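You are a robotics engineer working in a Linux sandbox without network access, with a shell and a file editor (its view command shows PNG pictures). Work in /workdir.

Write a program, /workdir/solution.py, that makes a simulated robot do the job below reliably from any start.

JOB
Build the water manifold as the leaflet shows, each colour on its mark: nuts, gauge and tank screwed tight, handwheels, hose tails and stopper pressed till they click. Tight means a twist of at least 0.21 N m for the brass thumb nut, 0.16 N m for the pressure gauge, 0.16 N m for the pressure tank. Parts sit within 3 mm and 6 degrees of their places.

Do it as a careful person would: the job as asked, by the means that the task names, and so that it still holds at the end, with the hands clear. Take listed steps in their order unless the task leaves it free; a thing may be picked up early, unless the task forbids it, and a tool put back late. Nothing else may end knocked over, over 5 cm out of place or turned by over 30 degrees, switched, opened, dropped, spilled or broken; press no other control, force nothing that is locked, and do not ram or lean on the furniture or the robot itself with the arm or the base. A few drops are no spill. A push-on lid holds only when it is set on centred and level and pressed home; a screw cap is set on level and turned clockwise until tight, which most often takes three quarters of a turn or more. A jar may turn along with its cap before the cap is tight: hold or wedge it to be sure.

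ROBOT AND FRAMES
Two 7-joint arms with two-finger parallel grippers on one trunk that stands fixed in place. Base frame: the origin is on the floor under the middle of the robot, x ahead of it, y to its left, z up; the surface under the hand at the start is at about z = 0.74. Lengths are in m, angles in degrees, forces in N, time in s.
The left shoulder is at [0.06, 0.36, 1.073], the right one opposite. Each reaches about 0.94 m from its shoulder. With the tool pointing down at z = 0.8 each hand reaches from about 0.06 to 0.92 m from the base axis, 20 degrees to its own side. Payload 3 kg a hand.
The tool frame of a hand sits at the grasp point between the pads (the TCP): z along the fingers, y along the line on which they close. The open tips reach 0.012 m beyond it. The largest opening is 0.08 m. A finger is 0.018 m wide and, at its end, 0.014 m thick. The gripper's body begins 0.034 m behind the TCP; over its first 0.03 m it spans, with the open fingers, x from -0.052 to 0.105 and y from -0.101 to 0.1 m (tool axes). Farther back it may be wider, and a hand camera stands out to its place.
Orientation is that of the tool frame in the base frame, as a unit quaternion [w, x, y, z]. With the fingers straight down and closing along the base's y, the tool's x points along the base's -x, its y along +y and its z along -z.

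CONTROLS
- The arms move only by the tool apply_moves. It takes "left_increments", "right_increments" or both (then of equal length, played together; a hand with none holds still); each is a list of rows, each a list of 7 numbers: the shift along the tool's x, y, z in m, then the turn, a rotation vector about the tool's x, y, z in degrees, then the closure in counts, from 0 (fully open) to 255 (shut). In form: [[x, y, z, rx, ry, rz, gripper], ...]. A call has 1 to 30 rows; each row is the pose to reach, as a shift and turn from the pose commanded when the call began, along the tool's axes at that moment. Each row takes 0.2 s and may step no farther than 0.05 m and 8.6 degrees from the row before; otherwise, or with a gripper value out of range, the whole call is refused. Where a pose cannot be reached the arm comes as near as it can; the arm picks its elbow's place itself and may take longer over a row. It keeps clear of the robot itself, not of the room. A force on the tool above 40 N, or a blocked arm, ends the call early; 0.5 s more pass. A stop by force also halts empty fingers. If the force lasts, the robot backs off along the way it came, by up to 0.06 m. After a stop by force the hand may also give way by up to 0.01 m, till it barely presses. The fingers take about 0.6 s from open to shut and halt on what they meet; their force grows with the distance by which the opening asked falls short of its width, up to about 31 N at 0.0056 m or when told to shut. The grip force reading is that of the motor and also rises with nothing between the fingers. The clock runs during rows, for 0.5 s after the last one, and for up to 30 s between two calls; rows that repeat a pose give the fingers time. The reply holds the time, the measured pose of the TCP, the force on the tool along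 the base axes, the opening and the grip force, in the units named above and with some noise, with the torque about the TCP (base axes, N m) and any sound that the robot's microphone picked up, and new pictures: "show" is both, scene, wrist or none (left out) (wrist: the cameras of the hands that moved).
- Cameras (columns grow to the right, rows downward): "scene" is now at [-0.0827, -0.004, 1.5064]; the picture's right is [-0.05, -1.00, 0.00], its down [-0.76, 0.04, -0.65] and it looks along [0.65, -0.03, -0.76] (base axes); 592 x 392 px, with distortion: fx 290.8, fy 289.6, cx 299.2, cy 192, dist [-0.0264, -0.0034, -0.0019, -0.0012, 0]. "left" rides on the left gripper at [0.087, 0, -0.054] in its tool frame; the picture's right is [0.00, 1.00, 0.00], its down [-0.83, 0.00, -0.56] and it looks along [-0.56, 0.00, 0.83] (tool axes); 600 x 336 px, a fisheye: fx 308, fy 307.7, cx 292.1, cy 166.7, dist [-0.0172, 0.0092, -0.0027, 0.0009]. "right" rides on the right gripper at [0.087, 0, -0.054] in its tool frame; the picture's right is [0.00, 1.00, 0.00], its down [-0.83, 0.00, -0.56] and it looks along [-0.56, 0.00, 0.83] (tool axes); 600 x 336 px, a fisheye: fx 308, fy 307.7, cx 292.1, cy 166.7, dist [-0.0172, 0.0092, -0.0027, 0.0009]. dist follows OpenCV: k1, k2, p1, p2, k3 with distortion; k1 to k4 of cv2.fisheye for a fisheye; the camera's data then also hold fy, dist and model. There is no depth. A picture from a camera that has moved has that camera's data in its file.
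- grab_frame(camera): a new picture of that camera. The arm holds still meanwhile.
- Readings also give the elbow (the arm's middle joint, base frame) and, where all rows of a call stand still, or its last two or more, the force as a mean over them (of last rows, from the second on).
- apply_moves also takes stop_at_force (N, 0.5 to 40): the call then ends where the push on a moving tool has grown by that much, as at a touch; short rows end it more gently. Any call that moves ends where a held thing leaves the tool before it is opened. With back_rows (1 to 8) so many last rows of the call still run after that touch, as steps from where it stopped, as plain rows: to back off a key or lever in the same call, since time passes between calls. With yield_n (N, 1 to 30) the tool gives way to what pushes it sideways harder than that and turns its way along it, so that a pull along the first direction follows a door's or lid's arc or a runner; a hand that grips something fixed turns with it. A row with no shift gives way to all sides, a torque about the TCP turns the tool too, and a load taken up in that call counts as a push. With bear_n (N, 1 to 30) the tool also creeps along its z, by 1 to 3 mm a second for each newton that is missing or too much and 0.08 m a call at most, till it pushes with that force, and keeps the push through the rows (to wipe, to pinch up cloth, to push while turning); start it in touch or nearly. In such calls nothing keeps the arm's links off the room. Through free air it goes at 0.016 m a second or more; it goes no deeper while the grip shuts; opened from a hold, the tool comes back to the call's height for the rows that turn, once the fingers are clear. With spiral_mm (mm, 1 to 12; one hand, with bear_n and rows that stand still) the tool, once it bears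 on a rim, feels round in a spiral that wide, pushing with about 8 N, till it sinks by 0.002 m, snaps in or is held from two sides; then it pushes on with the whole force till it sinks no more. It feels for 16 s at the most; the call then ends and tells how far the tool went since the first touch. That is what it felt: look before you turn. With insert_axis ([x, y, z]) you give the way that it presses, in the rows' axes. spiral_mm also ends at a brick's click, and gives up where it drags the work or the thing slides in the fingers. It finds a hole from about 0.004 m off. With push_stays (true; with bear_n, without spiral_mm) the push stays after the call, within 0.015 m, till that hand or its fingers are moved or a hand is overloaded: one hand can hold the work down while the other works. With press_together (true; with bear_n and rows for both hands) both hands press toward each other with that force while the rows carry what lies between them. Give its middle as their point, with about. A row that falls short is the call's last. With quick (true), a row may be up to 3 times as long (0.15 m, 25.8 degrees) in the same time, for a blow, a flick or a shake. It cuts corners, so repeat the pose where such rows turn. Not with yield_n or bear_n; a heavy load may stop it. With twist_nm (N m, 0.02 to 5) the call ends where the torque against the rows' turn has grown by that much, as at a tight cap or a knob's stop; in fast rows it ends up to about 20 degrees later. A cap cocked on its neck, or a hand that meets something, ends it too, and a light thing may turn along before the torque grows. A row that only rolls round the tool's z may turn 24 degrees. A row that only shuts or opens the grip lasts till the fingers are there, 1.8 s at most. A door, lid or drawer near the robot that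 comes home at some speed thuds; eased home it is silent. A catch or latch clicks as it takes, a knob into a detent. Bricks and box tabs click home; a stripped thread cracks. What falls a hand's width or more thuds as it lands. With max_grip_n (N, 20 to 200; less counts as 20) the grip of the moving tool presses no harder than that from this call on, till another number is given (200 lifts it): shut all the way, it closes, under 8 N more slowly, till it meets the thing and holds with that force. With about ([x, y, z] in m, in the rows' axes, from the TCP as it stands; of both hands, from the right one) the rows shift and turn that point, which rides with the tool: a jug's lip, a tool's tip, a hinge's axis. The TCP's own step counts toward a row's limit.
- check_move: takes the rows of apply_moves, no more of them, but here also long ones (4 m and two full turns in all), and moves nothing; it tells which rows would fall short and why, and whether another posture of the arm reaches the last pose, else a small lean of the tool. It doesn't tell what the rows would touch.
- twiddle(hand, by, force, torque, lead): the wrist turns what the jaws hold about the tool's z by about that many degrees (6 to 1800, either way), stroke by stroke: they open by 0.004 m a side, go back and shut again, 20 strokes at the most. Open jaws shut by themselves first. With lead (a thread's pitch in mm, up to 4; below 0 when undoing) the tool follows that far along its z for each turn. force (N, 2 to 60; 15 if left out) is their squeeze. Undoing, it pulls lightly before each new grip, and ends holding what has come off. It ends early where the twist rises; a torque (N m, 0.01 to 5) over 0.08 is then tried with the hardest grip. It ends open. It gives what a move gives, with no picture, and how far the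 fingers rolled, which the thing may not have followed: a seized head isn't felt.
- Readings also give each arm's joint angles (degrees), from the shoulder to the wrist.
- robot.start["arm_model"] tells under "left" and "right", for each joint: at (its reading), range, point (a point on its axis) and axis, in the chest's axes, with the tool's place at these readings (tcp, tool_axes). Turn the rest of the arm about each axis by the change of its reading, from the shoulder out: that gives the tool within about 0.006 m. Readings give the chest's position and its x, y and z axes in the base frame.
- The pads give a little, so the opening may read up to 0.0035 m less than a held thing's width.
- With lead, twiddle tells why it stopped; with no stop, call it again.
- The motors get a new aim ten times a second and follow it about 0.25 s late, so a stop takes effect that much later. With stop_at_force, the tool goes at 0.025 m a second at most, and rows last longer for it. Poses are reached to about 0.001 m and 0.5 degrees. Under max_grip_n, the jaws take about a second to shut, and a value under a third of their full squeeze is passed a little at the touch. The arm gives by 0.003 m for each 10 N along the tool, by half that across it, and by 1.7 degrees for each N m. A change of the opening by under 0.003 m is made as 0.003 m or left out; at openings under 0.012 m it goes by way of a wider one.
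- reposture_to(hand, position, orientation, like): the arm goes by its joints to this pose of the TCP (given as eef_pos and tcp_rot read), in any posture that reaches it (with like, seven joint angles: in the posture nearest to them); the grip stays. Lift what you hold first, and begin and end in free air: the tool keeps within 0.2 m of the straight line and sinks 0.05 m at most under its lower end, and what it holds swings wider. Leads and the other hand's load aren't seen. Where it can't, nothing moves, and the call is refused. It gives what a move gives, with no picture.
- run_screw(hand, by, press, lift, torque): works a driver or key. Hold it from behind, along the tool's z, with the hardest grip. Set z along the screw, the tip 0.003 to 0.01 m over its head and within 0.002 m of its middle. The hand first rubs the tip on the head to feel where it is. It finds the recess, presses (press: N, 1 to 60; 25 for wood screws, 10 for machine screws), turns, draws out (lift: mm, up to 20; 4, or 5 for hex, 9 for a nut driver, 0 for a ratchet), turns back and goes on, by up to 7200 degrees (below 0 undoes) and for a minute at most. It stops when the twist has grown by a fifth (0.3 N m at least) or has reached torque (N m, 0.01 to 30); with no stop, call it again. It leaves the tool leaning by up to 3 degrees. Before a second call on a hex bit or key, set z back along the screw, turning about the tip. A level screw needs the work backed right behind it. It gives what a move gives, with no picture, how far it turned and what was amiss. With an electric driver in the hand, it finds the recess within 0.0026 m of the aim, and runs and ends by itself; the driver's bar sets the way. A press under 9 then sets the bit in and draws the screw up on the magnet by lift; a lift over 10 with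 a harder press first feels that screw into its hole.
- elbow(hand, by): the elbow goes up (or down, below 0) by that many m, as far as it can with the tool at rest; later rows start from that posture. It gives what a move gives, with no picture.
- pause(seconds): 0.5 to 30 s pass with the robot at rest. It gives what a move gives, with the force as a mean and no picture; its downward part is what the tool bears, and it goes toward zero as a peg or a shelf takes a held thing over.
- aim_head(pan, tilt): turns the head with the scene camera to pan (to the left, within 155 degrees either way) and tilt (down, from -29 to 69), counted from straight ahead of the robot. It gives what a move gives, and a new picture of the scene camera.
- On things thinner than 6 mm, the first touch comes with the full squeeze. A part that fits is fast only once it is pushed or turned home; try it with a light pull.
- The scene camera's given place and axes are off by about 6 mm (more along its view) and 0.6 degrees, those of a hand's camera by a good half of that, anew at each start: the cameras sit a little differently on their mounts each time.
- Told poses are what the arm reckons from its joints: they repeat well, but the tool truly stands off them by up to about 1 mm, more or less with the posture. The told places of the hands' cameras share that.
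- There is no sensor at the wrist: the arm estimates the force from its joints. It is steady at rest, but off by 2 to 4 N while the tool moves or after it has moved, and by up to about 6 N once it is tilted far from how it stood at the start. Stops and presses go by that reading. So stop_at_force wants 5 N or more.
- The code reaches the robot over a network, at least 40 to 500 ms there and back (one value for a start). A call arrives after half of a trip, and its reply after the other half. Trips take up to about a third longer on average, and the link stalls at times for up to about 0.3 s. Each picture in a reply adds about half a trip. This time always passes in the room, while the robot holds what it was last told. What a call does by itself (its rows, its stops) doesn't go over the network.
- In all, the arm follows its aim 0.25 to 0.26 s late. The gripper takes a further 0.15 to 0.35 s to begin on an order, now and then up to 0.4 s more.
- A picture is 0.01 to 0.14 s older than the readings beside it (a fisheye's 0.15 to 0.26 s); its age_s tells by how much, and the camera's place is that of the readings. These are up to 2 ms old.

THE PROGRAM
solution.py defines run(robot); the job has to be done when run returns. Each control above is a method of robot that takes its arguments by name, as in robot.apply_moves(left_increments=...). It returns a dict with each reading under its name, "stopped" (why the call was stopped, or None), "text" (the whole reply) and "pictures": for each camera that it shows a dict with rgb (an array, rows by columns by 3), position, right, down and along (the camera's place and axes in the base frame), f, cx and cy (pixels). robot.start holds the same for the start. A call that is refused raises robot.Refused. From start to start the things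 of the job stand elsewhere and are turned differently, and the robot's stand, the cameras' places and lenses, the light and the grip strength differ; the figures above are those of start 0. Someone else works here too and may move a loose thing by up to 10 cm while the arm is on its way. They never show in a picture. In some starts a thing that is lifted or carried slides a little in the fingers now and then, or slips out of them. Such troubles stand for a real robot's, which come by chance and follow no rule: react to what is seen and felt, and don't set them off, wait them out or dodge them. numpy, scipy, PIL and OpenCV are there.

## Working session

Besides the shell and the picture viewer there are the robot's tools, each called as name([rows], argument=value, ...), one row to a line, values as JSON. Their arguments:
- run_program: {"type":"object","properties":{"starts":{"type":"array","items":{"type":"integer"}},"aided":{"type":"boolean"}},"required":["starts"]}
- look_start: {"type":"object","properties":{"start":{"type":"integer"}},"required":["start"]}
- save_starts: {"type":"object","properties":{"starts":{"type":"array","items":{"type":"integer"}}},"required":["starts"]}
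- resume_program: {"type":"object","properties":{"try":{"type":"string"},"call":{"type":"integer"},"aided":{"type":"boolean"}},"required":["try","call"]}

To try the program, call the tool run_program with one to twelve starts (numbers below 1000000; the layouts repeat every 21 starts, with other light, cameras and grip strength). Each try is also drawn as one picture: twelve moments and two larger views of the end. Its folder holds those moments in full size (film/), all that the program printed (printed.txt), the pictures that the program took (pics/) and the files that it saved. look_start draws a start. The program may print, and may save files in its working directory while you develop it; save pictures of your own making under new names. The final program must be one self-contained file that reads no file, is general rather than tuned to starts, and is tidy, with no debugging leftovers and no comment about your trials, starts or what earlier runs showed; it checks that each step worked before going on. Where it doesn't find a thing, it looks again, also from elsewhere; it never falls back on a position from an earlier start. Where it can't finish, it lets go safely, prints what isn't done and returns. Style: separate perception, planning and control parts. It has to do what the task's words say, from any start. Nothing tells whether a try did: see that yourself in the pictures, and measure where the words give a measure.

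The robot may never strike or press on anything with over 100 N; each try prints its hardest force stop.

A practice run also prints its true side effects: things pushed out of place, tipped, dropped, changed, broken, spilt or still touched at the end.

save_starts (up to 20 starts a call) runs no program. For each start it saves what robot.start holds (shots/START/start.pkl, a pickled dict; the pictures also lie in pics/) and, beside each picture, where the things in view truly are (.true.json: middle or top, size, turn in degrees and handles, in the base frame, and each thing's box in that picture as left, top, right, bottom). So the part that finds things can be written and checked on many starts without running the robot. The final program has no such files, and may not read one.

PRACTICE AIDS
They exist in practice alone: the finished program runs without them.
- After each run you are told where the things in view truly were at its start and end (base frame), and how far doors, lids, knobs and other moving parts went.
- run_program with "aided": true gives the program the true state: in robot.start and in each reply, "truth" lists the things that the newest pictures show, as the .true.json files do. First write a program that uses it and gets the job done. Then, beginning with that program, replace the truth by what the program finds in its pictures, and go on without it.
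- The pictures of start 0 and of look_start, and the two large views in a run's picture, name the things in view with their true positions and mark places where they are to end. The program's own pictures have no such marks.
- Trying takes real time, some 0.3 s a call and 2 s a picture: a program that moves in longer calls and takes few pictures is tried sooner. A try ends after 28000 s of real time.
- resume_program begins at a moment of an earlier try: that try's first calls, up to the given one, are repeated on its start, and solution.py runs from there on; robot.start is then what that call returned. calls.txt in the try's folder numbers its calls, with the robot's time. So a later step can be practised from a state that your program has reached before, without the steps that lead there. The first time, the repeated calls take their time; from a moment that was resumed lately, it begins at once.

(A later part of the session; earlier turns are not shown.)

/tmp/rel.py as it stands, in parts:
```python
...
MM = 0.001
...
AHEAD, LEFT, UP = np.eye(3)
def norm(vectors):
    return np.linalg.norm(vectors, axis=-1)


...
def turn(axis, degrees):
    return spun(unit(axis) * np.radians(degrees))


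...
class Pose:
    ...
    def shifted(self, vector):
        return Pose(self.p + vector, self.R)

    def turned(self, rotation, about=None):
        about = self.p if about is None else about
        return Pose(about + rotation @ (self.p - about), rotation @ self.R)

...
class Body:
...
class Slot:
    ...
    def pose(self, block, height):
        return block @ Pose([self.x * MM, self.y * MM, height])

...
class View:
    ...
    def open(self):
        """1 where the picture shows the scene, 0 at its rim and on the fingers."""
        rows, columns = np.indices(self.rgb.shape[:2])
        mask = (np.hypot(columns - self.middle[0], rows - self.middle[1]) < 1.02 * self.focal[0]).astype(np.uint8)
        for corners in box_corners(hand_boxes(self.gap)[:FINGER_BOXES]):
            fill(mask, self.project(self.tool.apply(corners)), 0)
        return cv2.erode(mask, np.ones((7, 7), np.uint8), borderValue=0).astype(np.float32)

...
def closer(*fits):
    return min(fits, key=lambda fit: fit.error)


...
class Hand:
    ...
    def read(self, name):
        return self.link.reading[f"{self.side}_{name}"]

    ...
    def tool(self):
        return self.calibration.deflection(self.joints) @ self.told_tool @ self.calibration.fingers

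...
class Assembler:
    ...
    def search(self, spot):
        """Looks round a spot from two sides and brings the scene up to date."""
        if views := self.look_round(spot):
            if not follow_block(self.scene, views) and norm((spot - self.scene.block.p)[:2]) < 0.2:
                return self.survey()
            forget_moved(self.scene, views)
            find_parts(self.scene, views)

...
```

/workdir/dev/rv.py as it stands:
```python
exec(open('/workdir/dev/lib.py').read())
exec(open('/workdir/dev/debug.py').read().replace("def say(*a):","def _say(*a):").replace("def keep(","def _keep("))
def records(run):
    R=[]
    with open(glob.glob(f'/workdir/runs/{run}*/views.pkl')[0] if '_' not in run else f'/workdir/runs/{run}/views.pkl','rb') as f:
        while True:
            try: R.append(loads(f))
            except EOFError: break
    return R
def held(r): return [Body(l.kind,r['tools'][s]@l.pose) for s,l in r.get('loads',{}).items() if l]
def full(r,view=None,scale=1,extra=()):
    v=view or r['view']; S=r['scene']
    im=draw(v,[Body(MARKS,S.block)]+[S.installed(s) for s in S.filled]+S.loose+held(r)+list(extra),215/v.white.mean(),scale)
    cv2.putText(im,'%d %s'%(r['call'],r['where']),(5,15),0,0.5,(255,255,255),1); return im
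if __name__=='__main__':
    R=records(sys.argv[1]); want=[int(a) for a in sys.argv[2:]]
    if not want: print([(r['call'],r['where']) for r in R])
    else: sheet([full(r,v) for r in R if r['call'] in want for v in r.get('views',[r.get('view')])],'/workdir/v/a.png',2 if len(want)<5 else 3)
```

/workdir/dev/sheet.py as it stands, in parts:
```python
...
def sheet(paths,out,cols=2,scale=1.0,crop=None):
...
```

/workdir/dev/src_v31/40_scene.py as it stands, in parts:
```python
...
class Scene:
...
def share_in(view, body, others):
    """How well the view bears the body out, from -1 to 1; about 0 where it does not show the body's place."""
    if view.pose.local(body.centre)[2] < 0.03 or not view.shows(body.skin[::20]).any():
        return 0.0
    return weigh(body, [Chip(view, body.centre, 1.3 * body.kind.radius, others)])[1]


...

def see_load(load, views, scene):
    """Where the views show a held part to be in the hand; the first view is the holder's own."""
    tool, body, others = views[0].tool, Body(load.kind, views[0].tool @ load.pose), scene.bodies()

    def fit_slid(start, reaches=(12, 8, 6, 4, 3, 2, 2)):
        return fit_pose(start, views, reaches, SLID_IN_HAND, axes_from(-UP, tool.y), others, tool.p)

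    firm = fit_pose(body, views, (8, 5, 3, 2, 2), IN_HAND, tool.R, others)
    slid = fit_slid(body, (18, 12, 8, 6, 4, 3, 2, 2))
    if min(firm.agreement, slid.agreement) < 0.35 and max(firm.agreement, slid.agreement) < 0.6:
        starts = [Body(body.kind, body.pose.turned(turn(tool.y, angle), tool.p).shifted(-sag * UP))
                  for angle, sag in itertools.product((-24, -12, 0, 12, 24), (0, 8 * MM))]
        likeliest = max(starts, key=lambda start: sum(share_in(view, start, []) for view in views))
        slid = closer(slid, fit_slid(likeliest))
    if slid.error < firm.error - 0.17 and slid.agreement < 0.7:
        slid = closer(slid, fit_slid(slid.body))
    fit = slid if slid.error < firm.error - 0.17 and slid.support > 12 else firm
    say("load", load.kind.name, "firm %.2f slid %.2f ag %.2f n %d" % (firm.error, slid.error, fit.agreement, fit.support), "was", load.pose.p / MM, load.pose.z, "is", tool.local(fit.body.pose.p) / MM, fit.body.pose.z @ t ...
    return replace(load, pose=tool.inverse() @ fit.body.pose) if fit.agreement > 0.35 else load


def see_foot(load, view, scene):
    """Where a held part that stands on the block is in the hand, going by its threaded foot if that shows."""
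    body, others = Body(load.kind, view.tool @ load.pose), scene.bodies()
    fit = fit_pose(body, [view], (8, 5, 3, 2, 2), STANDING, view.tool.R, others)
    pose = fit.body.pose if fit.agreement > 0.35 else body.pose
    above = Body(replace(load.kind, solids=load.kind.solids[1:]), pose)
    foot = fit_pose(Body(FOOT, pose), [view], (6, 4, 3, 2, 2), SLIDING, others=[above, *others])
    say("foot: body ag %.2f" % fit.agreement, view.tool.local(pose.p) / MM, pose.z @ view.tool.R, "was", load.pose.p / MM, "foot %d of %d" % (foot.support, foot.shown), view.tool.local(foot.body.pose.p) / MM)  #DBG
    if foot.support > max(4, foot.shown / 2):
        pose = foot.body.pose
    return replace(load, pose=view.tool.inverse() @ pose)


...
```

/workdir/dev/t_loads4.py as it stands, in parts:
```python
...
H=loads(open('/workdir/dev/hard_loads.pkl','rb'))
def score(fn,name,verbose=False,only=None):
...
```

View /workdir/v/a.png

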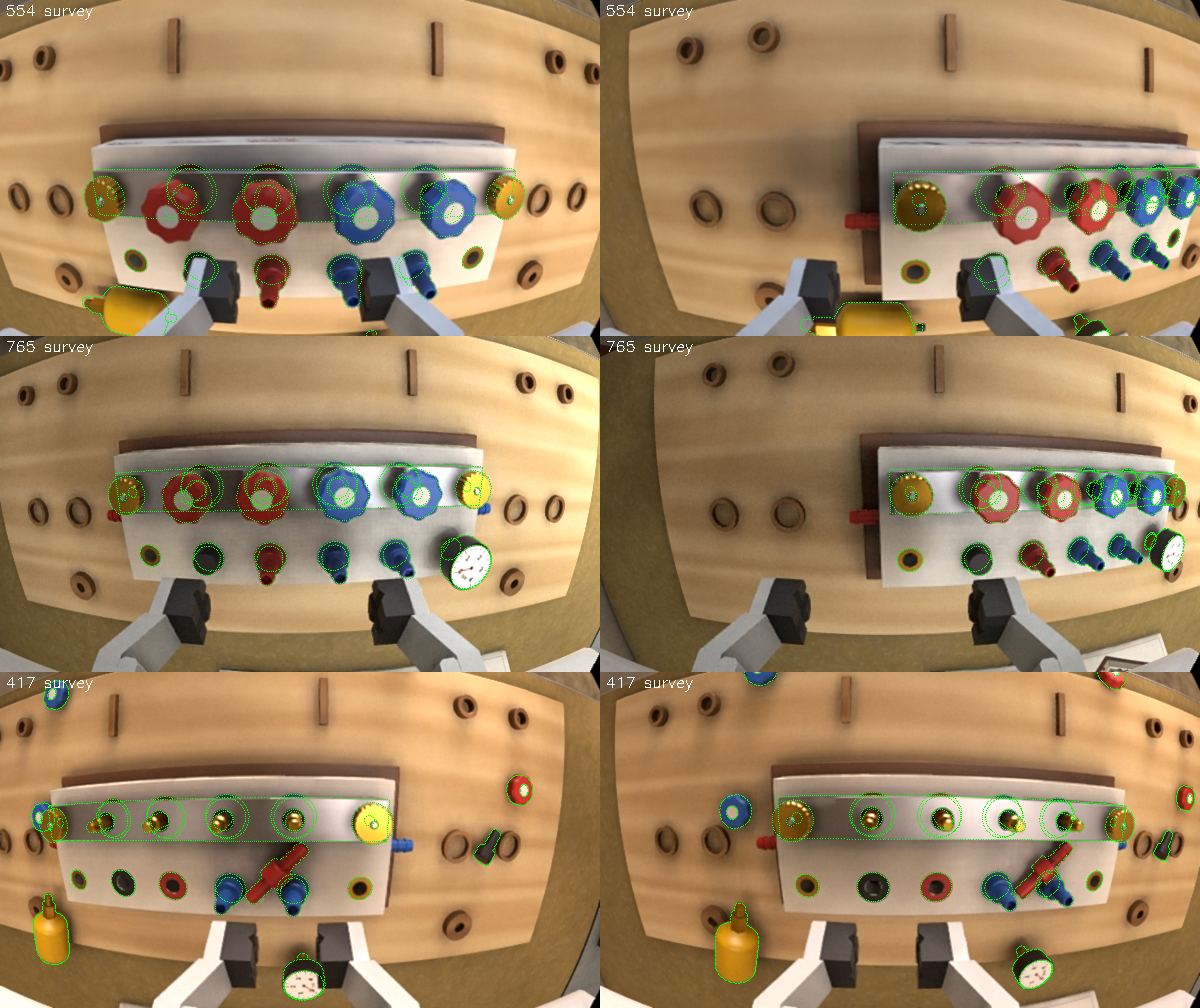

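```bash
cd /workdir; export OMP_NUM_THREADS=1; cat > /tmp/a.py <<'E'
exec(open('/workdir/dev/rv.py').read().split("if __name__")[0])
ims=[]
for r in records('032_start150'):
    if r['call']==809:
        ims+= [full(r,v) for i,v in enumerate(r['views']) if i in (4,5,7,8,13,14,16,17)]
ims=[cv2.resize(i,(450,252)) for i in ims]
f=cv2.cvtColor(cv2.imread('/workdir/runs/032_start150/film/11_1635s.png'),cv2.COLOR_BGR2RGB)
ims.append(cv2.resize(f,(450,252)))
sheet(ims,'/workdir/v/a.png',3)
E
python3 /tmp/a.py; awk '$1>=752 && $1<=765' runs/032_start150/calls.log | sed 's/ q \[.*elb \[[^]]*\]//' | cut -c1-220; grep -n "survey agreement\|=====" runs/032_start150/log.txt | grep -c survey
```

```text
752 1551.1 3950 l apply_moves 11 {'stop_at_force': 8} [0.4198, 0.021, 0.9701] spin 89.1 tilt 45.2 gap 0.0627 F [1.5, 1.9, 2.5] T [0.2, 0.32, -0.13]  []
753 1552.1 3951 l apply_moves 2 {} [0.4185, 0.0213, 0.9708] spin 89.2 tilt 45.7 gap 0.0627 F [1.3, 1.3, 1.9] T [0.22, 0.05, -0.14]  []
754 1554.0 3954 l apply_moves 2 {'max_grip_n': 200} [0.4197, 0.0219, 0.9706] spin 89.2 tilt 45.7 gap 0.0474 F [4.4, 0.4, 1.9] T [0.21, 0.02, -0.05]  []
755 1556.0 3957 r apply_moves 6 {} [0.4208, -0.0522, 0.9993] spin 89.6 tilt 45.6 gap 0.0597 F [0.8, 1.5, -0.4] T [-0.44, 0.07, -0.07]  []
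757 1559.4 3965 r apply_moves 13 {} [0.5387, -0.4032, 1.2191] spin 19.7 tilt 0.5 gap 0.0597 F [0.4, 0.6, 2.1] T [-0.27, 0.07, 0.07]  []
759 1560.3 3967 l apply_moves 1 {} [0.4255, 0.01, 0.9661] spin 87.6 tilt 41.5 gap 0.0474 F [0.6, 1.9, 1.3] T [0.15, -0.02, -0.17]  []
760 1561.7 3972 l apply_moves 4 {} [0.4448, -0.0258, 0.9528] spin 82.6 tilt 27.6 gap 0.0573 F [0.6, 0.2, 1.8] T [0.19, 0.13, -0.19]  []
761 1563.1 3974 l apply_moves 4 {} [0.4453, -0.0023, 0.997] spin 82.1 tilt 27.5 gap 0.0573 F [1.7, 0.1, -0.7] T [0.07, 0.12, -0.18]  []
763 1566.5 3979 l apply_moves 13 {} [0.4383, 0.0306, 0.9486] spin -0.2 tilt 19.8 gap 0.0573 F [0.2, -2.1, 1.1] T [0.33, 0.06, -0.09]  []
765 1568.4 3982 l apply_moves 6 {} [0.4384, -0.1102, 0.949] spin -0.1 tilt 20.3 gap 0.0573 F [0.2, -1.1, 0.0] T [0.15, 0.03, -0.18]  []
4
```

View /workdir/v/a.png

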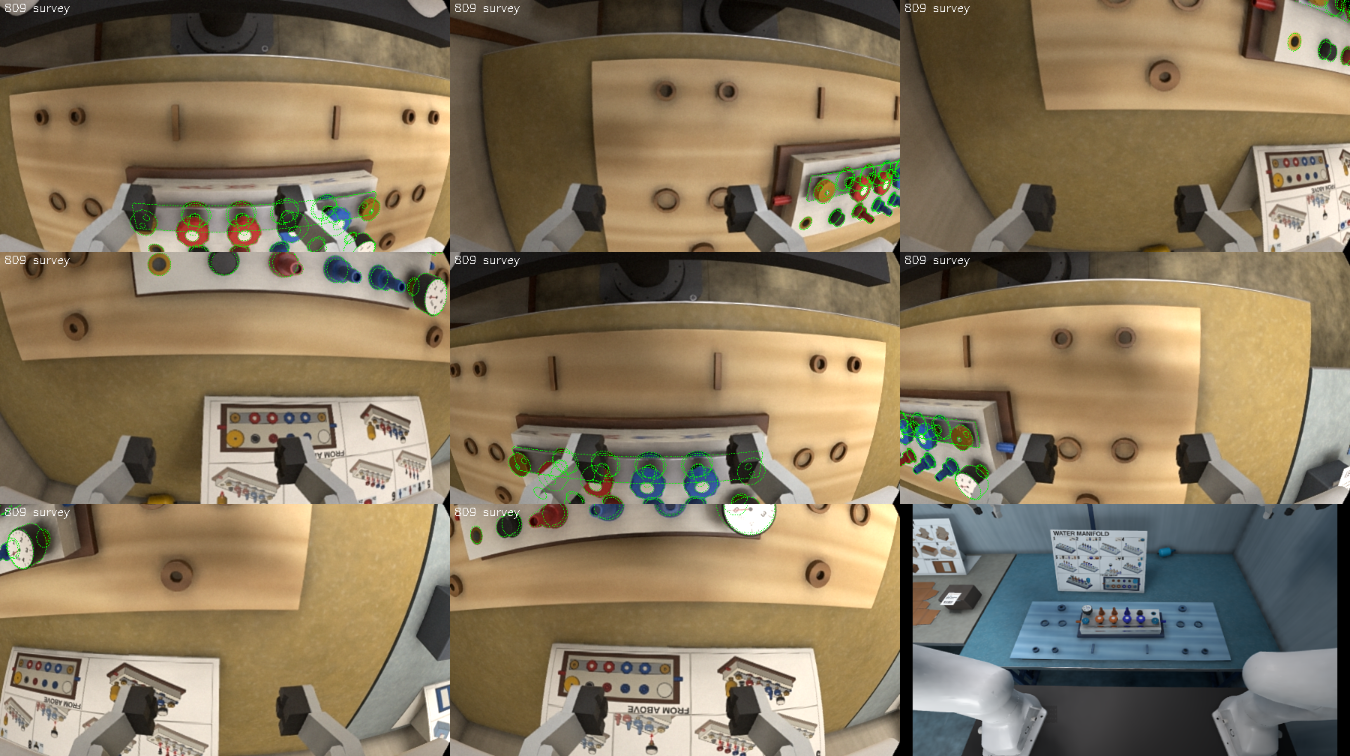

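```bash
cd /workdir; for r in runs/032_*; do awk -v r=$(basename $r) '/TEST FALL|slipped/{w=1} w&&/ pick /{print r,$1,$4,$5,$6,$7,$8,$9,$10,$11,$12,$13,$14,$15,$16,$17,$18,$19,$20; w=0}' $r/log.txt; done | cut -c5-120; echo; awk '$1>=352 && $1<=380' runs/032_start143/log.txt | grep -v scene: | cut -c1-220;  awk '$1>=366 && $1<=373' runs/032_start143/calls.log | sed 's/ q \[.*elb \[[^]]*\]//' | cut -c1-260
```

```text
start143 65 R blue cartridge t0 y174 (0.467 -0.240 0.794) spin 15 tilt 0 open 27 cost 2 
start143 95 R blue cartridge t0 y178 (0.560 -0.301 0.794) spin 15 tilt 0 open 27 cost 3 
start143 110 R blue cartridge t82 y-152 (0.535 -0.311 0.769) spin -150 tilt 15 open 32 cost 42 
start143 178 L red cartridge t0 y-180 (0.517 0.035 0.844) spin -0 tilt 0 open 27 cost 1 
start143 225 R thumb nut t0 y-21 (0.625 -0.259 0.764) spin -15 tilt 0 open 45 cost 1 
start143 429 R blue hose tail t89 y51 (0.390 -0.077 0.765) spin 51 tilt 0 open 36 cost 30
start143 540 R blue handwheel t0 y-44 (0.447 -0.382 0.764) spin -0 tilt 0 open 49 cost 4 
start144 142 L thumb nut t0 y-25 (0.403 0.133 0.764) spin -30 tilt 0 open 45 cost 1 
start144 318 R blue hose tail t102 y-98 (0.414 -0.526 0.764) spin 82 tilt 0 open 28 cost 39
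start144 396 L blue hose tail t90 y84 (0.466 0.008 0.817) spin -6 tilt 0 open 78 cost 69
start144 601 L red handwheel t0 y-32 (0.410 0.111 0.764) spin -90 tilt 0 open 49 cost 4 
start144 635 L red handwheel t0 y-59 (0.542 0.043 0.768) spin -180 tilt 0 open 49 cost 7 
start145 148 L thumb nut t0 y101 (0.330 0.315 0.766) spin -75 tilt 25 open 45 cost 18 
start145 360 L blue hose tail t81 y25 (0.288 0.028 0.755) spin 25 tilt 0 open 36 cost 25
start147 69 R blue cartridge t0 y-146 (0.409 -0.303 0.794) spin 30 tilt 0 open 27 cost 4 
start147 178 R thumb nut t0 y25 (0.612 -0.317 0.764) spin -0 tilt 0 open 45 cost 5 
start147 464 L blue handwheel t0 y-13 (0.413 -0.043 0.764) spin 15 tilt 0 open 49 cost 3 
start147 501 L red handwheel t0 y67 (0.382 0.367 0.764) spin 60 tilt 0 open 49 cost 5 
start150 76 R blue cartridge t82 y-89 (0.450 -0.408 0.754) spin -89 tilt 0 open 32 cost 29 
start150 207 R blue cartridge t54 y-23 (0.453 0.001 0.834) spin 157 tilt 29 open 27 cost 15 
start150 378 R thumb nut t0 y-12 (0.499 -0.270 0.764) spin 0 tilt 0 open 45 cost 2 
start150 634 L red handwheel t0 y-44 (0.345 0.185 0.764) spin -45 tilt 0 open 49 cost 10 
start150 696 L pressure gauge t0 y6 (0.541 0.174 0.796) spin -0 tilt 0 open 57 cost 1 
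start154 65 R blue cartridge t0 y170 (0.696 -0.256 0.794) spin -0 tilt 0 open 27 cost 3 
start154 173 L thumb nut t0 y-101 (0.575 0.221 0.764) spin -75 tilt 0 open 45 cost 2 
start154 236 R thumb nut t12 y-35 (0.633 -0.328 0.765) spin -35 tilt 12 open 45 cost 4 
start154 436 R blue handwheel t0 y47 (0.698 -0.377 0.764) spin 45 tilt 0 open 49 cost 6 
start154 487 R blue handwheel t0 y45 (0.502 -0.088 0.764) spin -0 tilt 0 open 49 cost 8 
start154 522 L red handwheel t39 y-178 (0.411 0.065 0.765) spin -163 tilt 39 open 49 cost 14 
start154 573 R red handwheel t0 y77 (0.473 0.014 0.771) spin 30 tilt 0 open 49 cost 79 

 355   749 confirm blue hose tail ag 0.95 share 1.00 shift [-0.21  1.12  0.  ]
 355   749 pick R blue hose tail t103 y-68 (0.477 -0.441 0.763) spin -71 tilt 15 open 36 cost 35
 360   761 aim R  (0.468 0.000 0.950) spin 90 tilt 52 open 30 cost 0
 364   770 load blue hose tail firm 0.38 slid 0.39 ag 0.85 n 83 was [23.71 -0.    4.08] [-0.97 -0.    0.22] is [24.25  0.67  5.22] [-0.98 -0.    0.2 ]
 370   781    > apply_moves {} stopped in row 10 (left hand): the held thing left the tool; the commanded pose is now the measured one ['heard: thud']
 370   781 SETBACK the arm did not get to its pose
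 373   786 SETBACK in recovery the blue hose tail slipped out of the hand
 373   786 SETBACK the blue hose tail slipped out of the hand
 380   794 block ag 0.80 n 94 [ 0.15 -0.84  0.06] -0.03
366 774.5 1943 l apply_moves 11 {'stop_at_force': 8} [0.4663, 0.0312, 0.9599] spin 89.5 tilt 50.3 gap 0.025 F [-2.1, 1.1, -3.1] T [-0.44, -0.17, 0.26]  []
367 775.9 1945 l apply_moves 2 {'max_grip_n': 200} [0.4671, 0.0315, 0.9607] spin 89.6 tilt 50.3 gap 0.0106 F [-0.6, 0.3, -2.9] T [-0.3, -0.22, 0.31]  []
368 778.0 1948 r apply_moves 6 {} [0.4685, -0.0562, 0.9922] spin 89.8 tilt 51.0 gap 0.0304 F [0.7, 0.7, 0.9] T [-0.49, -0.14, 0.12]  []
370 780.6 1954 r apply_moves 15 {} [0.5049, -0.2401, 1.1131] spin 30.3 tilt 24.0 gap 0.0304 F [0.2, 0.7, 0.4] T [-0.31, 0.1, -0.06] stopped in row 10 (left hand): the held thing left the tool; the commanded pose is now the measured one ['heard: thud']
371 781.9 1956 r apply_moves 4 {} [0.5045, -0.2606, 1.1588] spin 30.5 tilt 24.0 gap 0.0304 F [0.0, 1.2, -0.2] T [-0.37, 0.04, 0.1]  []
373 786.1 1960 l apply_moves 16 {} [0.5403, 0.4003, 1.2189] spin -19.9 tilt 0.2 gap 0.0 F [0.4, 2.2, -1.7] T [-0.11, 0.21, -0.02]  []
```

```bash
cd /workdir; awk '$1>=94 && $1<=245' runs/032_start150/log.txt | sed 's/scene:.*\(blue cartridge [^|]*\)|.*MISSING/scene \1 MISSING/; s/scene:.*MISSING/scene MISSING/' | grep -v "block ag" | cut -c1-190 | head -80
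```

```text
  94   176 TEST FALL blue cartridge at -26 mm along the block row 9 of 13 [0.42 0.05 0.91]
  94   176 SETBACK the blue cartridge was let fall (test)
  99   183 scene MISSING []
  99   183 aim L blue cartridge t48 y-22 (0.451 0.004 0.833) spin 8 tilt 48 open 27 cost 12
 101   189 SETBACK the blue cartridge does not show where it was
 106   196 scene MISSING []
 106   196 aim L blue cartridge t49 y-24 (0.451 0.003 0.833) spin -9 tilt 49 open 27 cost 13
 108   202 SETBACK the blue cartridge does not show where it was
 113   209 scene MISSING ['blue cartridge']
 120   221 block 0.59
 158   268 survey agreement 0.9 [0.46 0.04 0.8 ] -89.8322556077004
 158   268 board 0.59
 158   268 leaflet 0.82
 158   268 plate 0.82 0.89 [0.32 0.04 0.76] 0.030068885438360962
 158   268 scene MISSING ['blue cartridge']
 164   308 block 0.6
 203   358 survey agreement 0.92 [0.46 0.04 0.8 ] -89.8286768982685
 203   358 board 0.63
 203   358 leaflet 0.83
 203   358 plate 0.82 0.91 [0.32 0.04 0.76] 0.02179880211906433
 203   358 scene blue cartridge [442   6 823] t54 y-23  MISSING []
 203   358 aim R blue cartridge t54 y-23 (0.453 0.001 0.834) spin 157 tilt 29 open 27 cost 18
 207   395 confirm blue cartridge ag 0.03 share -0.28 shift [ 1.37 -0.35 -0.  ]
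 207   395 pick R blue cartridge t54 y-23 (0.453 0.001 0.834) spin 157 tilt 29 open 27 cost 15
 212   404 aim R  (0.425 0.065 0.821) spin -131 tilt 25 open 25 cost 6
 214   408 load blue cartridge firm 0.95 slid 0.47 ag 0.09 n 4 was [-18.26  -0.    42.39] [ 0.42  0.   -0.91] is [-17.9   -1.82  42.74] [ 0.42  0.   -0.91]
 217   412 height 6.2 entered -24.0 off [0.41 0.97]
 218   414 height 6.1 entered -24.0 off [-0.01  0.69]
 219   415 height 6.0 entered -24.0 off [ 0.16 -0.19]
 220   416 touch excess 4.0
 220   416 height 2.0 entered -24.0 off [-2.46 -2.13]
 221   418 load blue cartridge firm 0.95 slid 0.47 ag 0.09 n 4 was [-21.95   0.04  45.08] [ 0.42  0.   -0.91] is [-21.45  -1.93  45.58] [ 0.42  0.   -0.91]
 222   420 load blue cartridge firm 0.89 slid 0.86 ag 0.13 n 5 was [-21.95   0.04  45.08] [ 0.42  0.   -0.91] is [-21.12  -0.06  46.09] [ 0.43  0.   -0.91]
 223   421 height 4.6 entered -24.0 off [ 0.09 -0.45]
 224   422 height 2.2 entered -24.0 off [0.36 0.25]
 225   424 height 2.0 entered -24.0 off [0.26 0.22]
 226   425 touch excess 2.0
 227   442    > apply_moves {'bear_n': 12, 'spiral_mm': 4}  ['the right tool went since the first touch: [0.0002, -0.0009, -0.0019]']
 228   443 height -2.2 entered -24.0 off [-0.44 -1.09]
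 229   444 load blue cartridge firm 0.89 slid 0.33 ag 0.13 n 5 was [-23.77   0.05  46.41] [ 0.42  0.   -0.91] is [-23.29  -0.17  46.99] [ 0.42 -0.   -0.91]
 230   446 height 3.9 entered -24.0 off [ 0.34 -0.1 ]
 231   447 height -2.2 entered -24.0 off [-0.27 -0.2 ]
 232   449 height -2.1 entered -24.0 off [0.13 0.3 ]
 234   468    > apply_moves {'bear_n': 12, 'spiral_mm': 4}  ['the right tool went since the first touch: [0.0011, 0.0, -0.0014]']
 235   468 height -3.8 entered -24.0 off [ 1.58 -0.34]
 236   470 SETBACK the blue cartridge did not go in
 237   471 aim R  (0.427 0.067 0.827) spin -146 tilt 25 open 25 cost 7
 239   473 load blue cartridge firm 0.89 slid 0.41 ag 0.14 n 6 was [-23.77   0.05  46.41] [ 0.42  0.   -0.91] is [-23.37   0.14  46.88] [ 0.42  0.   -0.91]
 240   475 height 4.1 entered -24.0 off [0.11 0.33]
 241   477 height -3.5 entered -24.0 off [0.4  0.33]
 242   478 height -3.7 entered -24.0 off [0.69 0.82]
 244   497    > apply_moves {'bear_n': 12, 'spiral_mm': 4}  ['the right tool went since the first touch: [0.0006, 0.0003, -0.0012]']
 245   498 height -4.7 entered -24.0 off [ 1.56 -0.2 ]
```

```bash
cd /workdir; export OMP_NUM_THREADS=1; awk '$1>=245 && $1<=290' runs/032_start150/log.txt | sed 's/scene:.*\(blue cartridge [^|]*\)|.*MISSING/scene \1 MISSING/; s/scene:.*MISSING/scene MISSING/' | grep -v "block ag" | cut -c1-170 | head -36; grep -h "left the tool" runs/0*/calls.log | grep -o "\] [a-z ]*\(in row [0-9]* ([a-z]* hand): \)\?the held thing[^;]*" | sed 's/[0-9]\+/N/' | sort | uniq -c; python3 dev/rv.py 032_start150 101 207 214 239; cat > /tmp/ag.py <<'E'
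import re,glob
for f in sorted(glob.glob('/workdir/runs/0[23]*/log.txt')):
    if f.split('/')[3][:3]<'023': continue
    for l in open(f):
        m=re.search(r'load (.*) firm (\S+) slid (\S+) ag (\S+) n (\d+)',l)
        if m and float(m.group(4))<0.45: print(f.split('/')[3],l.split()[0],m.groups())
E
python3 /tmp/ag.py | grep -v 032_start150
```

```text
 245   498 height -4.7 entered -24.0 off [ 1.56 -0.2 ]
 246   499 load blue cartridge firm 0.88 slid 0.66 ag 0.45 n 26 was [-23.77   0.05  46.41] [ 0.42  0.   -0.91] is [-17.25   1.98  58.97] [ 0.26 -0.03 -0.97]
 247   501 load blue cartridge firm 0.75 slid 0.75 ag 0.41 n 26 was [-17.25   1.98  58.97] [ 0.26 -0.03 -0.97] is [-16.91   1.21  59.42] [ 0.26 -0.03 -0.96]
 248   502 height 3.7 entered -24.0 off [-0.1   0.01]
 249   506 height -23.2 entered -24.0 off [-0.19  0.53]
 249   506 height -23.2 entered -24.0 off [-0.19  0.53]
 249   506 height -23.2 entered -24.0 off [-0.19  0.53]
 250   508 aim R  (0.426 0.066 0.847) spin -150 tilt 0 open 0 cost 3
 252   510 ===== red cartridge at +26 mm along the block real 1206
 252   510 aim L red cartridge t0 y-124 (0.493 0.355 0.794) spin -30 tilt 0 open 27 cost 5
 256   519 confirm red cartridge ag 0.67 share 0.67 shift [ 0.26 -0.02 -0.01]
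 256   519 pick L red cartridge t0 y141 (0.494 0.355 0.794) spin -30 tilt 0 open 27 cost 4
 261   526 aim L  (0.426 0.014 0.819) spin -70 tilt 0 open 25 cost 2
 263   530 load red cartridge firm 0.42 slid 0.43 ag 0.71 n 41 was [-0.28  0.   45.04] [-0.  0. -1.] is [-1.25 -2.06 44.27] [ 0.  0. -1.]
 266   534 height 4.0 entered -24.0 off [ 0.57 -0.15]
 267   538 height -23.6 entered -24.0 off [0.31 0.21]
 267   538 height -23.6 entered -24.0 off [0.31 0.21]
 267   538 height -23.6 entered -24.0 off [0.31 0.21]
 268   540 aim L  (0.426 0.014 0.847) spin -60 tilt 0 open 0 cost 0
 270   541 ===== red cartridge at +78 mm along the block real 1264
 270   541 aim L red cartridge t0 y-95 (0.321 0.429 0.796) spin -15 tilt 25 open 27 cost 20
 272   545 confirm red cartridge ag 0.82 share 0.94 shift [-0.02  0.05 -0.  ]
 272   545 pick L red cartridge t0 y-63 (0.321 0.430 0.796) spin -15 tilt 25 open 27 cost 19
 277   553 aim L  (0.426 -0.037 0.823) spin 146 tilt 25 open 25 cost 8
 279   559 load red cartridge firm 0.62 slid 0.63 ag 0.44 n 19 was [-19.61   0.    43.37] [ 0.42 -0.   -0.91] is [-19.37   2.19  42.7 ] [ 0.4   0.   -0.92]
 282   563 height 4.0 entered -24.0 off [ 0.33 -0.27]
 283   565 height -0.5 entered -24.0 off [-0.46  0.07]
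 284   568 height -22.6 entered -24.0 off [ 0.49 -0.54]
 284   568 height -22.6 entered -24.0 off [ 0.49 -0.54]
 285   570 aim L  (0.425 -0.038 0.847) spin 180 tilt 0 open 0 cost 2
 287   573 ===== keeper plate at +0 mm along the block real 1336
 287   573 aim L keeper plate t0 y-91 (0.323 0.040 0.767) spin -90 tilt 7 open 48 cost 12
 289   576 confirm keeper plate ag 0.94 share 0.95 shift [-0.13  0.62 -0.06]
 289   576 pick L keeper plate t0 y-100 (0.323 0.040 0.767) spin -90 tilt 7 open 48 cost 11
      7 ] stopped in row N (left hand): the held thing left the tool
     14 ] stopped in row N (right hand): the held thing left the tool
023_start22 329 ('blanking stopper', '0.70', '0.68', '0.36', '23')
023_start22 338 ('blanking stopper', '0.79', '0.75', '0.24', '11')
023_start44 522 ('pressure tank', '0.74', '0.65', '0.35', '34')
024_start49 201 ('thumb nut', '0.69', '0.79', '0.43', '20')
024_start49 202 ('thumb nut', '0.72', '0.60', '0.40', '16')
024_start49 360 ('blanking stopper', '0.92', '0.76', '0.15', '9')
024_start49 368 ('blanking stopper', '0.75', '0.71', '0.30', '12')
024_start49 551 ('pressure tank', '0.61', '0.51', '0.44', '32')
024_start55 358 ('blanking stopper', '0.71', '0.55', '0.37', '19')
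024_start55 504 ('pressure tank', '0.67', '0.71', '0.42', '31')
024_start56 367 ('blanking stopper', '0.80', '0.86', '0.24', '15')
024_start56 377 ('blanking stopper', '0.76', '0.75', '0.28', '11')
024_start57 192 ('thumb nut', '0.68', '0.69', '0.42', '18')
024_start61 191 ('thumb nut', '0.74', '0.71', '0.38', '17')
024_start79 56 ('blue cartridge', '0.99', '0.73', '0.33', '34')
024_start79 378 ('blanking stopper', '0.67', '0.65', '0.43', '39')
024_start79 390 ('blanking stopper', '0.63', '0.59', '0.42', '16')
024_start79 572 ('pressure tank', '0.95', '0.75', '0.38', '40')
024_start79 595 ('pressure tank', '0.71', '0.70', '0.40', '40')
025_start79 152 ('pressure tank', '0.83', '0.69', '0.24', '16')
026_start100 226 ('thumb nut', '0.68', '0.57', '0.42', '18')
026_start100 386 ('blanking stopper', '0.75', '0.70', '0.29', '18')
026_start100 395 ('blanking stopper', '0.74', '0.71', '0.28', '11')
026_start89 378 ('blanking stopper', '0.70', '0.70', '0.36', '22')
026_start89 387 ('blanking stopper', '0.76', '0.72', '0.26', '10')
026_start91 363 ('blanking stopper', '0.73', '0.71', '0.34', '21')
026_start91 372 ('blanking stopper', '0.75', '0.73', '0.28', '10')
026_start99 193 ('thumb nut', '0.82', '0.66', '0.29', '13')
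027_start111 156 ('thumb nut', '0.72', '0.70', '0.39', '16')
027_start111 361 ('blanking stopper', '0.76', '0.79', '0.26', '10')
027_start111 536 ('pressure tank', '0.77', '0.79', '0.28', '19')
027_start113 365 ('blanking stopper', '0.92', '0.06', '0.14', '1')
027_start113 399 ('blanking stopper', '0.73', '0.76', '0.33', '21')
027_start113 408 ('blanking stopper', '0.92', '0.76', '0.15', '6')
027_start113 448 ('blue handwheel', '0.70', '0.63', '0.40', '17')
027_start117 333 ('blanking stopper', '0.78', '0.86', '0.27', '17')
027_start117 342 ('blanking stopper', '0.78', '0.74', '0.28', '11')
027_start121 395 ('blanking stopper', '0.76', '0.71', '0.35', '22')
027_start121 404 ('blanking stopper', '0.69', '0.61', '0.42', '16')
029_start117 446 ('red handwheel', '0.79', '0.78', '0.28', '17')
030_start126 358 ('blanking stopper', '0.64', '0.65', '0.44', '27')
030_start128 567 ('pressure tank', '0.67', '0.80', '0.41', '35')
030_start128 568 ('pressure tank', '0.72', '0.77', '0.35', '26')
030_start129 113 ('red cartridge', '0.94', '0.35', '0.09', '4')
030_start129 118 ('red cartridge', '0.95', '0.65', '0.43', '23')
030_start129 119 ('red cartridge', '0.67', '0.67', '0.41', '24')
031_start139 138 ('thumb nut', '0.75', '0.68', '0.39', '14')
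031_start140 347 ('blanking stopper', '0.82', '0.83', '0.28', '18')
032_start145 155 ('thumb nut', '0.70', '0.70', '0.38', '18')
032_start147 405 ('blanking stopper', '0.72', '0.71', '0.37', '23')
```

View /workdir/v/a.png

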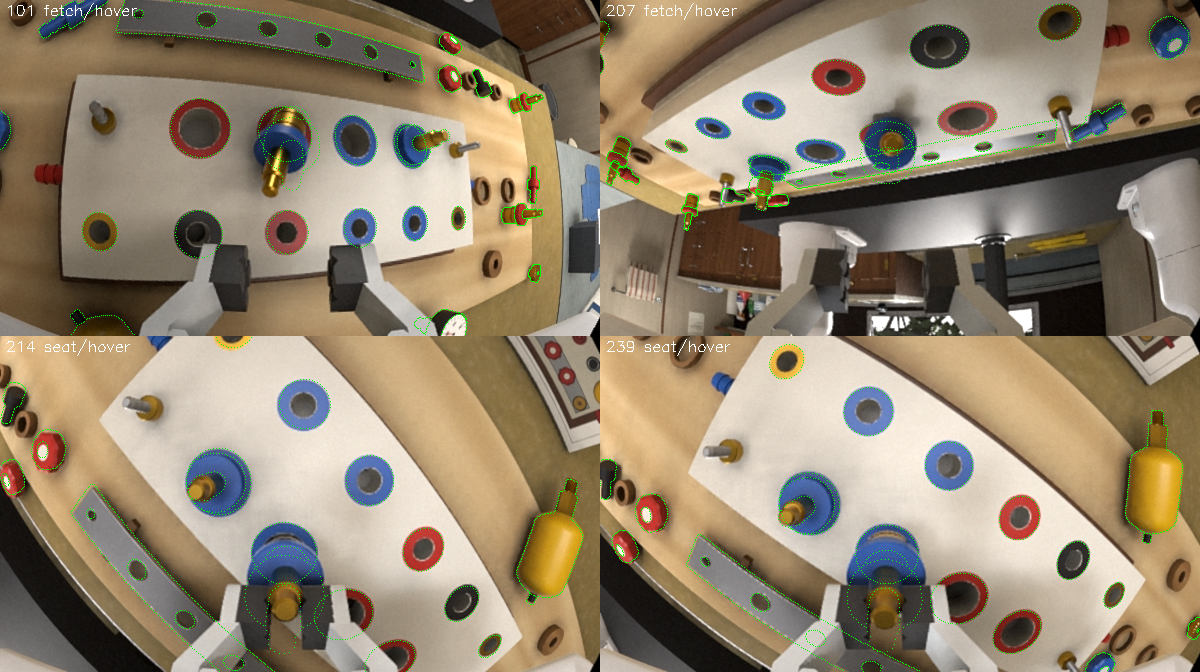

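```bash
cd /workdir; export OMP_NUM_THREADS=1; cat dev/t_loads4.py; grep -h "reposture_to" runs/026_start95/calls.log | grep "left the tool" | sed 's/.*elb \[[^]]*\]//' | cut -c1-200;  grep -n "def fit_pose" -B3 -A42 dev/src/30_views.py; grep -n "IN_HAND\|^def closer" -A1 dev/src/30_views.py
```

```text
exec(open('/workdir/dev/rv.py').read().split("if __"+"name__")[0])
H=loads(open('/workdir/dev/hard_loads.pkl','rb'))
def score(fn,name,verbose=False,only=None):
    E=[]
    for c in H:
        if only and not any(k in c['load'].kind.name for k in only): continue
        l=fn(c['load'],[c['view']],c['scene']); b=Body(l.kind,c['view'].tool@l.pose); d=(b.centre-c['true'])*1000
        E.append((norm(d[:2]),abs(d[2]),abs(b.tilt-c['truth']['tilt']),c,d@c['view'].tool.R,b.tilt))
    h=np.array([e[:3] for e in E])
    print(name,'n',len(E),'horiz mean %.2f >2: %d >3: %d'%(h[:,0].mean(),(h[:,0]>2).sum(),(h[:,0]>3).sum()),'vert mean %.2f >2.5: %d'%(h[:,1].mean(),(h[:,1]>2.5).sum()),'tilt mean %.1f >5: %d'%(h[:,2].mean(),(h[:,2]>5).sum()),flush=True)
    if verbose:
        for e in E:
            if e[0]>2 or e[1]>2.5 or e[2]>5: c=e[3]; print('  ',c['run'],c['call'],c['load'].kind.name,'down %.1f'%(-c['view'].tool.R[2,0]),'err',e[4].round(1),'tilt %.0f/%d'%(e[5],c['truth']['tilt']))
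    return E
if __name__=='__main__':
    score(lambda l,v,s:l,'prior'); score(see_load,'now',True)
 stopped (left hand): the held thing left the tool; the commanded pose is now the measured one ['heard: thud']
310-    return 1 / np.r_[leeway[:3], np.radians(leeway[3:])]
311-
312-
313:def fit_pose(body, views, reaches=(6, 4, 3, 2, 2), leeway=FREE, axes=np.eye(3), others=(), pivot=None):
314-    """Moves the body until its outline meets the views; `leeway` limits shifts and turns along `axes` at `pivot`."""
315-    at_pivot = np.eye(6)
316-    if pivot is not None:
317-        at_pivot[:3, 3:] = np.cross(np.eye(3), pivot - body.centre).T
318-    stiffness = block_diag(springs(leeway)[:, None] * np.kron(np.eye(2), axes.T) @ at_pivot, 1 / SWELL)
319-    start, moved = body, np.zeros(6)
320-    for reach in reaches:
321-        borders = Borders.joined([find_borders(view, body, reach, others) for view in views])
322-        borders.slopes = np.column_stack([borders.slopes, np.ones(len(borders.slopes))])
323-        step = borders.step(0.4 * reach, stiffness, np.r_[moved, 0])
324-        moved += step[:6]
325-        body = Body(body.kind, start.pose.turned(spun(moved[3:]), start.centre).shifted(moved[:3]), tuple(views))
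326-    return borders.judge(body, step)
327-
328-
329-class Chip:
330-    """An undistorted cut-out of a view round a point, without what other bodies hide or account for."""
331-
332-    def __init__(self, view, centre, radius, others, cell=1.5 * MM, hiding=True):
333-        self.lens, self.cell, self.half = Lens(view.pose.p, centre), cell, int(radius / cell)
334-        span = np.arange(-self.half, self.half + 1) * cell
335-        depth = np.full((len(span), len(span)), self.lens.distance)
336-        self.points = self.lens.pose.apply(np.stack([*np.meshgrid(span, span), depth], -1))
337-        self.odds = np.ascontiguousarray(np.moveaxis(sample(view.odds, view.project(self.points)), -1, 0))
338-        masks = np.zeros((len(self.odds) + 1, *self.odds.shape[1:]), np.uint8)
339-        for body, solid, flat in self.lens.neighbours(others, 1.5 * radius):
340-            accounted = range(HOLE) if body.kind is LEAFLET else {solid.colour, BLACK, PALE, GREY}
341-            for channel in [-1] if hiding and self.lens.may_hide(body, solid, centre) else accounted:
342-                fill(masks[channel], self.half + flat / cell, 1)
343-        masks = np.array([cv2.dilate(mask, np.ones((3, 3), np.uint8)) for mask in masks]) > 0
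344-        self.odds[masks[-1] | masks[:-1] & (self.odds > 0)] = 0
345-
346-    def project(self, points):
347-        return self.half + self.lens.project(points) / self.cell
348-
349-    def paint(self, body):
350-        """The body's colours in this picture, without their blurred borders."""
351-        canvas = np.full(self.odds.shape[1:], 255, np.uint8)
352-        for solid in self.lens.back_to_front(body):
353-            fill(canvas, self.project(body.pose.apply(solid.corners)), solid.colour)
354-        cross = cv2.getStructuringElement(cv2.MORPH_CROSS, (3, 3))
355-        canvas[cv2.morphologyEx(canvas, cv2.MORPH_GRADIENT, cross) > 0] = 255
290:def closer(*fits):
291-    return min(fits, key=lambda fit: fit.error)
--
302:IN_HAND = (0.7 * MM, 2 * MM, 0.7 * MM, 0.5, 1, 0.5)
303:SLID_IN_HAND = (MM, 2 * MM, 4 * MM, 3, 5, 2)
304-STANDING = (2 * MM, 2 * MM, 0.2 * MM, 0.5, 3, 0.5)
```

```bash
cd /workdir; export OMP_NUM_THREADS=1; cat > dev/t_loads5.py <<'E'
exec(open('/workdir/dev/t_loads4.py').read().split("if __name__=='__main__':\n    score")[0])
import inspect,time
src=open('/workdir/dev/src/40_scene.py').read(); src=src[src.index('def see_load'):src.index('def see_foot')]
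def variant(*pairs):
    s=src
    for a,b in pairs: assert a in s,a; s=s.replace(a,b)
    g=globals(); exec(s.replace('def see_load','def _v'),g); return g['_v']
NEW=[]
for run,calls in (('032_start150',(214,221,229,239,246)),('030_start129',(113,118))):
    for r in records(run):
        if r['call'] in calls and r['where'].startswith(('seat','line_up','advance/seat')):
            l=next((l for l in r['loads'].values() if l),None)
            if not l: continue
            b=Body(l.kind,r['view'].tool@l.pose)
            t=min((t for t in r['truth'] if 'cartridge' in t['name']),key=lambda t:norm(np.array(t['middle'])-b.centre))
            NEW.append((run,r['call'],l,r['view'],r['scene'],t))
def new(fn):
    for run,call,l,v,S,t in NEW:
        b=Body(l.kind,v.tool@fn(l,[v],S).pose); print('  ',run,call,((b.centre-np.array(t['middle']))*1000).round(1),'tilt %.0f'%b.tilt,t.get('tilt'))
A=variant(("(0, 8 * MM))]","(0, 8 * MM, 16 * MM))]"),("""        likeliest = max(starts, key=lambda start: sum(share_in(view, start, []) for view in views))
        slid = closer(slid, fit_slid(likeliest))""","""        starts.sort(key=lambda start: -sum(share_in(view, start, []) for view in views))
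        slid = closer(slid, *map(fit_slid, starts[:3]))"""))
if __name__=='__main__':
  for name,fn in (('now',see_load),('A',A)):
    t=time.time(); score(fn,name); new(fn); print(time.time()-t)
E
python3 dev/t_loads5.py
```

```text
Traceback (most recent call last):
  File "/workdir/dev/t_loads5.py", line 15, in <module>
    t=min((t for t in r['truth'] if 'cartridge' in t['name']),key=lambda t:norm(np.array(t['middle'])-b.centre))
  File "/workdir/dev/t_loads5.py", line 15, in <lambda>
    t=min((t for t in r['truth'] if 'cartridge' in t['name']),key=lambda t:norm(np.array(t['middle'])-b.centre))
                                                                                         ~^^^^^^^^^^
KeyError: 'middle'
```

```bash
cd /workdir; export OMP_NUM_THREADS=1; python3 - <<'E'
exec(open('/workdir/dev/t_loads4.py').read().split("def score")[0])
print(H[0]['truth'], H[0]['true'], len(H))
E
```

```text
{'name': 'blanking stopper', 'centre': [0.584, -0.088, 0.834], 'size': [0.021, 0.021, 0.038], 'yaw': 101.0, 'tilt': 1, 'foot_top_z': [0.814, 0.853]} [ 0.58 -0.09  0.83] 114
```

```bash
cd /workdir; export OMP_NUM_THREADS=1; sed -i "s/t\['middle'\]/t['centre']/g" dev/t_loads5.py; python3 dev/t_loads5.py
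```

```text
now n 114 horiz mean 1.51 >2: 25 >3: 11 vert mean 0.99 >2.5: 5 tilt mean 2.0 >5: 10
   032_start150 214 [-5.1 -4.6  5.4] tilt 0 5
   032_start150 239 [-11.   -5.8  -4.2] tilt 0 1
   030_start129 113 [-3.1  2.9  2.4] tilt 0 4
   030_start129 118 [-1.4  0.9 -6.9] tilt 8 3
27.075684309005737
A n 114 horiz mean 1.51 >2: 25 >3: 11 vert mean 0.98 >2.5: 5 tilt mean 2.0 >5: 10
   032_start150 214 [-5.1 -4.6  5.4] tilt 0 5
   032_start150 239 [-11.   -5.8  -4.2] tilt 0 1
   030_start129 113 [-3.1  2.9  2.4] tilt 0 4
   030_start129 118 [-1.4  0.9 -6.9] tilt 8 3
17.854640007019043
```

```bash
cd /workdir; export OMP_NUM_THREADS=1; cat > /tmp/t.py <<'E'
exec(open('/workdir/dev/t_loads5.py').read().split("if __name__=='__main__':\n  for name")[0])
old1="""        starts = [Body(body.kind, body.pose.turned(turn(tool.y, angle), tool.p).shifted(-sag * UP))
                  for angle, sag in itertools.product((-24, -12, 0, 12, 24), (0, 8 * MM))]
"""
old2="""        likeliest = max(starts, key=lambda start: sum(share_in(view, start, []) for view in views))
        slid = closer(slid, fit_slid(likeliest))"""
def V(n,xs,zs):
    return variant((old1,"""        starts = [Body(body.kind, body.pose.turned(turn(tool.y, angle), tool.p).shifted(tool.R @ [x, 0, z] * MM))
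                  for angle, x, z in itertools.product((-24, -12, 0, 12, 24), %r, %r)]
"""%(xs,zs)),(old2,"""        starts.sort(key=lambda start: -sum(share_in(view, start, []) for view in views))
        slid = closer(slid, *map(fit_slid, starts[:%d]))"""%n))
for run,call,l,v,S,t in NEW: print(run,call,'true shift in tool',((np.array(t['centre'])-Body(l.kind,v.tool@l.pose).centre)@v.tool.R*1000).round(1),'up in tool',(UP@v.tool.R).round(2))
for name,fn in (('B',V(3,(-7,0,7),(-6,0,8))),('C',V(6,(-7,0,7),(-6,0,8)))):
    t=time.time(); score(fn,name); new(fn); print(time.time()-t)
E
python3 /tmp/t.py
```

```text
032_start150 214 true shift in tool [3.9 0.8 7.7] up in tool [ 0.42  0.   -0.91]
032_start150 239 true shift in tool [13.   1.4  1.4] up in tool [ 0.42  0.   -0.91]
030_start129 113 true shift in tool [2.8 0.6 3.9] up in tool [ 0.42 -0.   -0.91]
030_start129 118 true shift in tool [5.5 1.4 1.4] up in tool [ 0.42  0.   -0.91]
B n 114 horiz mean 1.59 >2: 27 >3: 13 vert mean 0.97 >2.5: 5 tilt mean 2.0 >5: 11
   032_start150 214 [-5.1 -4.6  5.4] tilt 0 5
   032_start150 239 [-11.   -5.8  -4.2] tilt 0 1
   030_start129 113 [-3.1  2.9  2.4] tilt 0 4
   030_start129 118 [-1.4  0.9 -6.9] tilt 8 3
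26.203525066375732
C n 114 horiz mean 1.58 >2: 27 >3: 13 vert mean 0.97 >2.5: 5 tilt mean 2.0 >5: 11
   032_start150 214 [-5.1 -4.6  5.4] tilt 0 5
   032_start150 239 [-11.   -5.8  -4.2] tilt 0 1
   030_start129 113 [-3.1  2.9  2.4] tilt 0 4
   030_start129 118 [-0.4  0.2 -3.3] tilt 4 3
20.749288320541382
```

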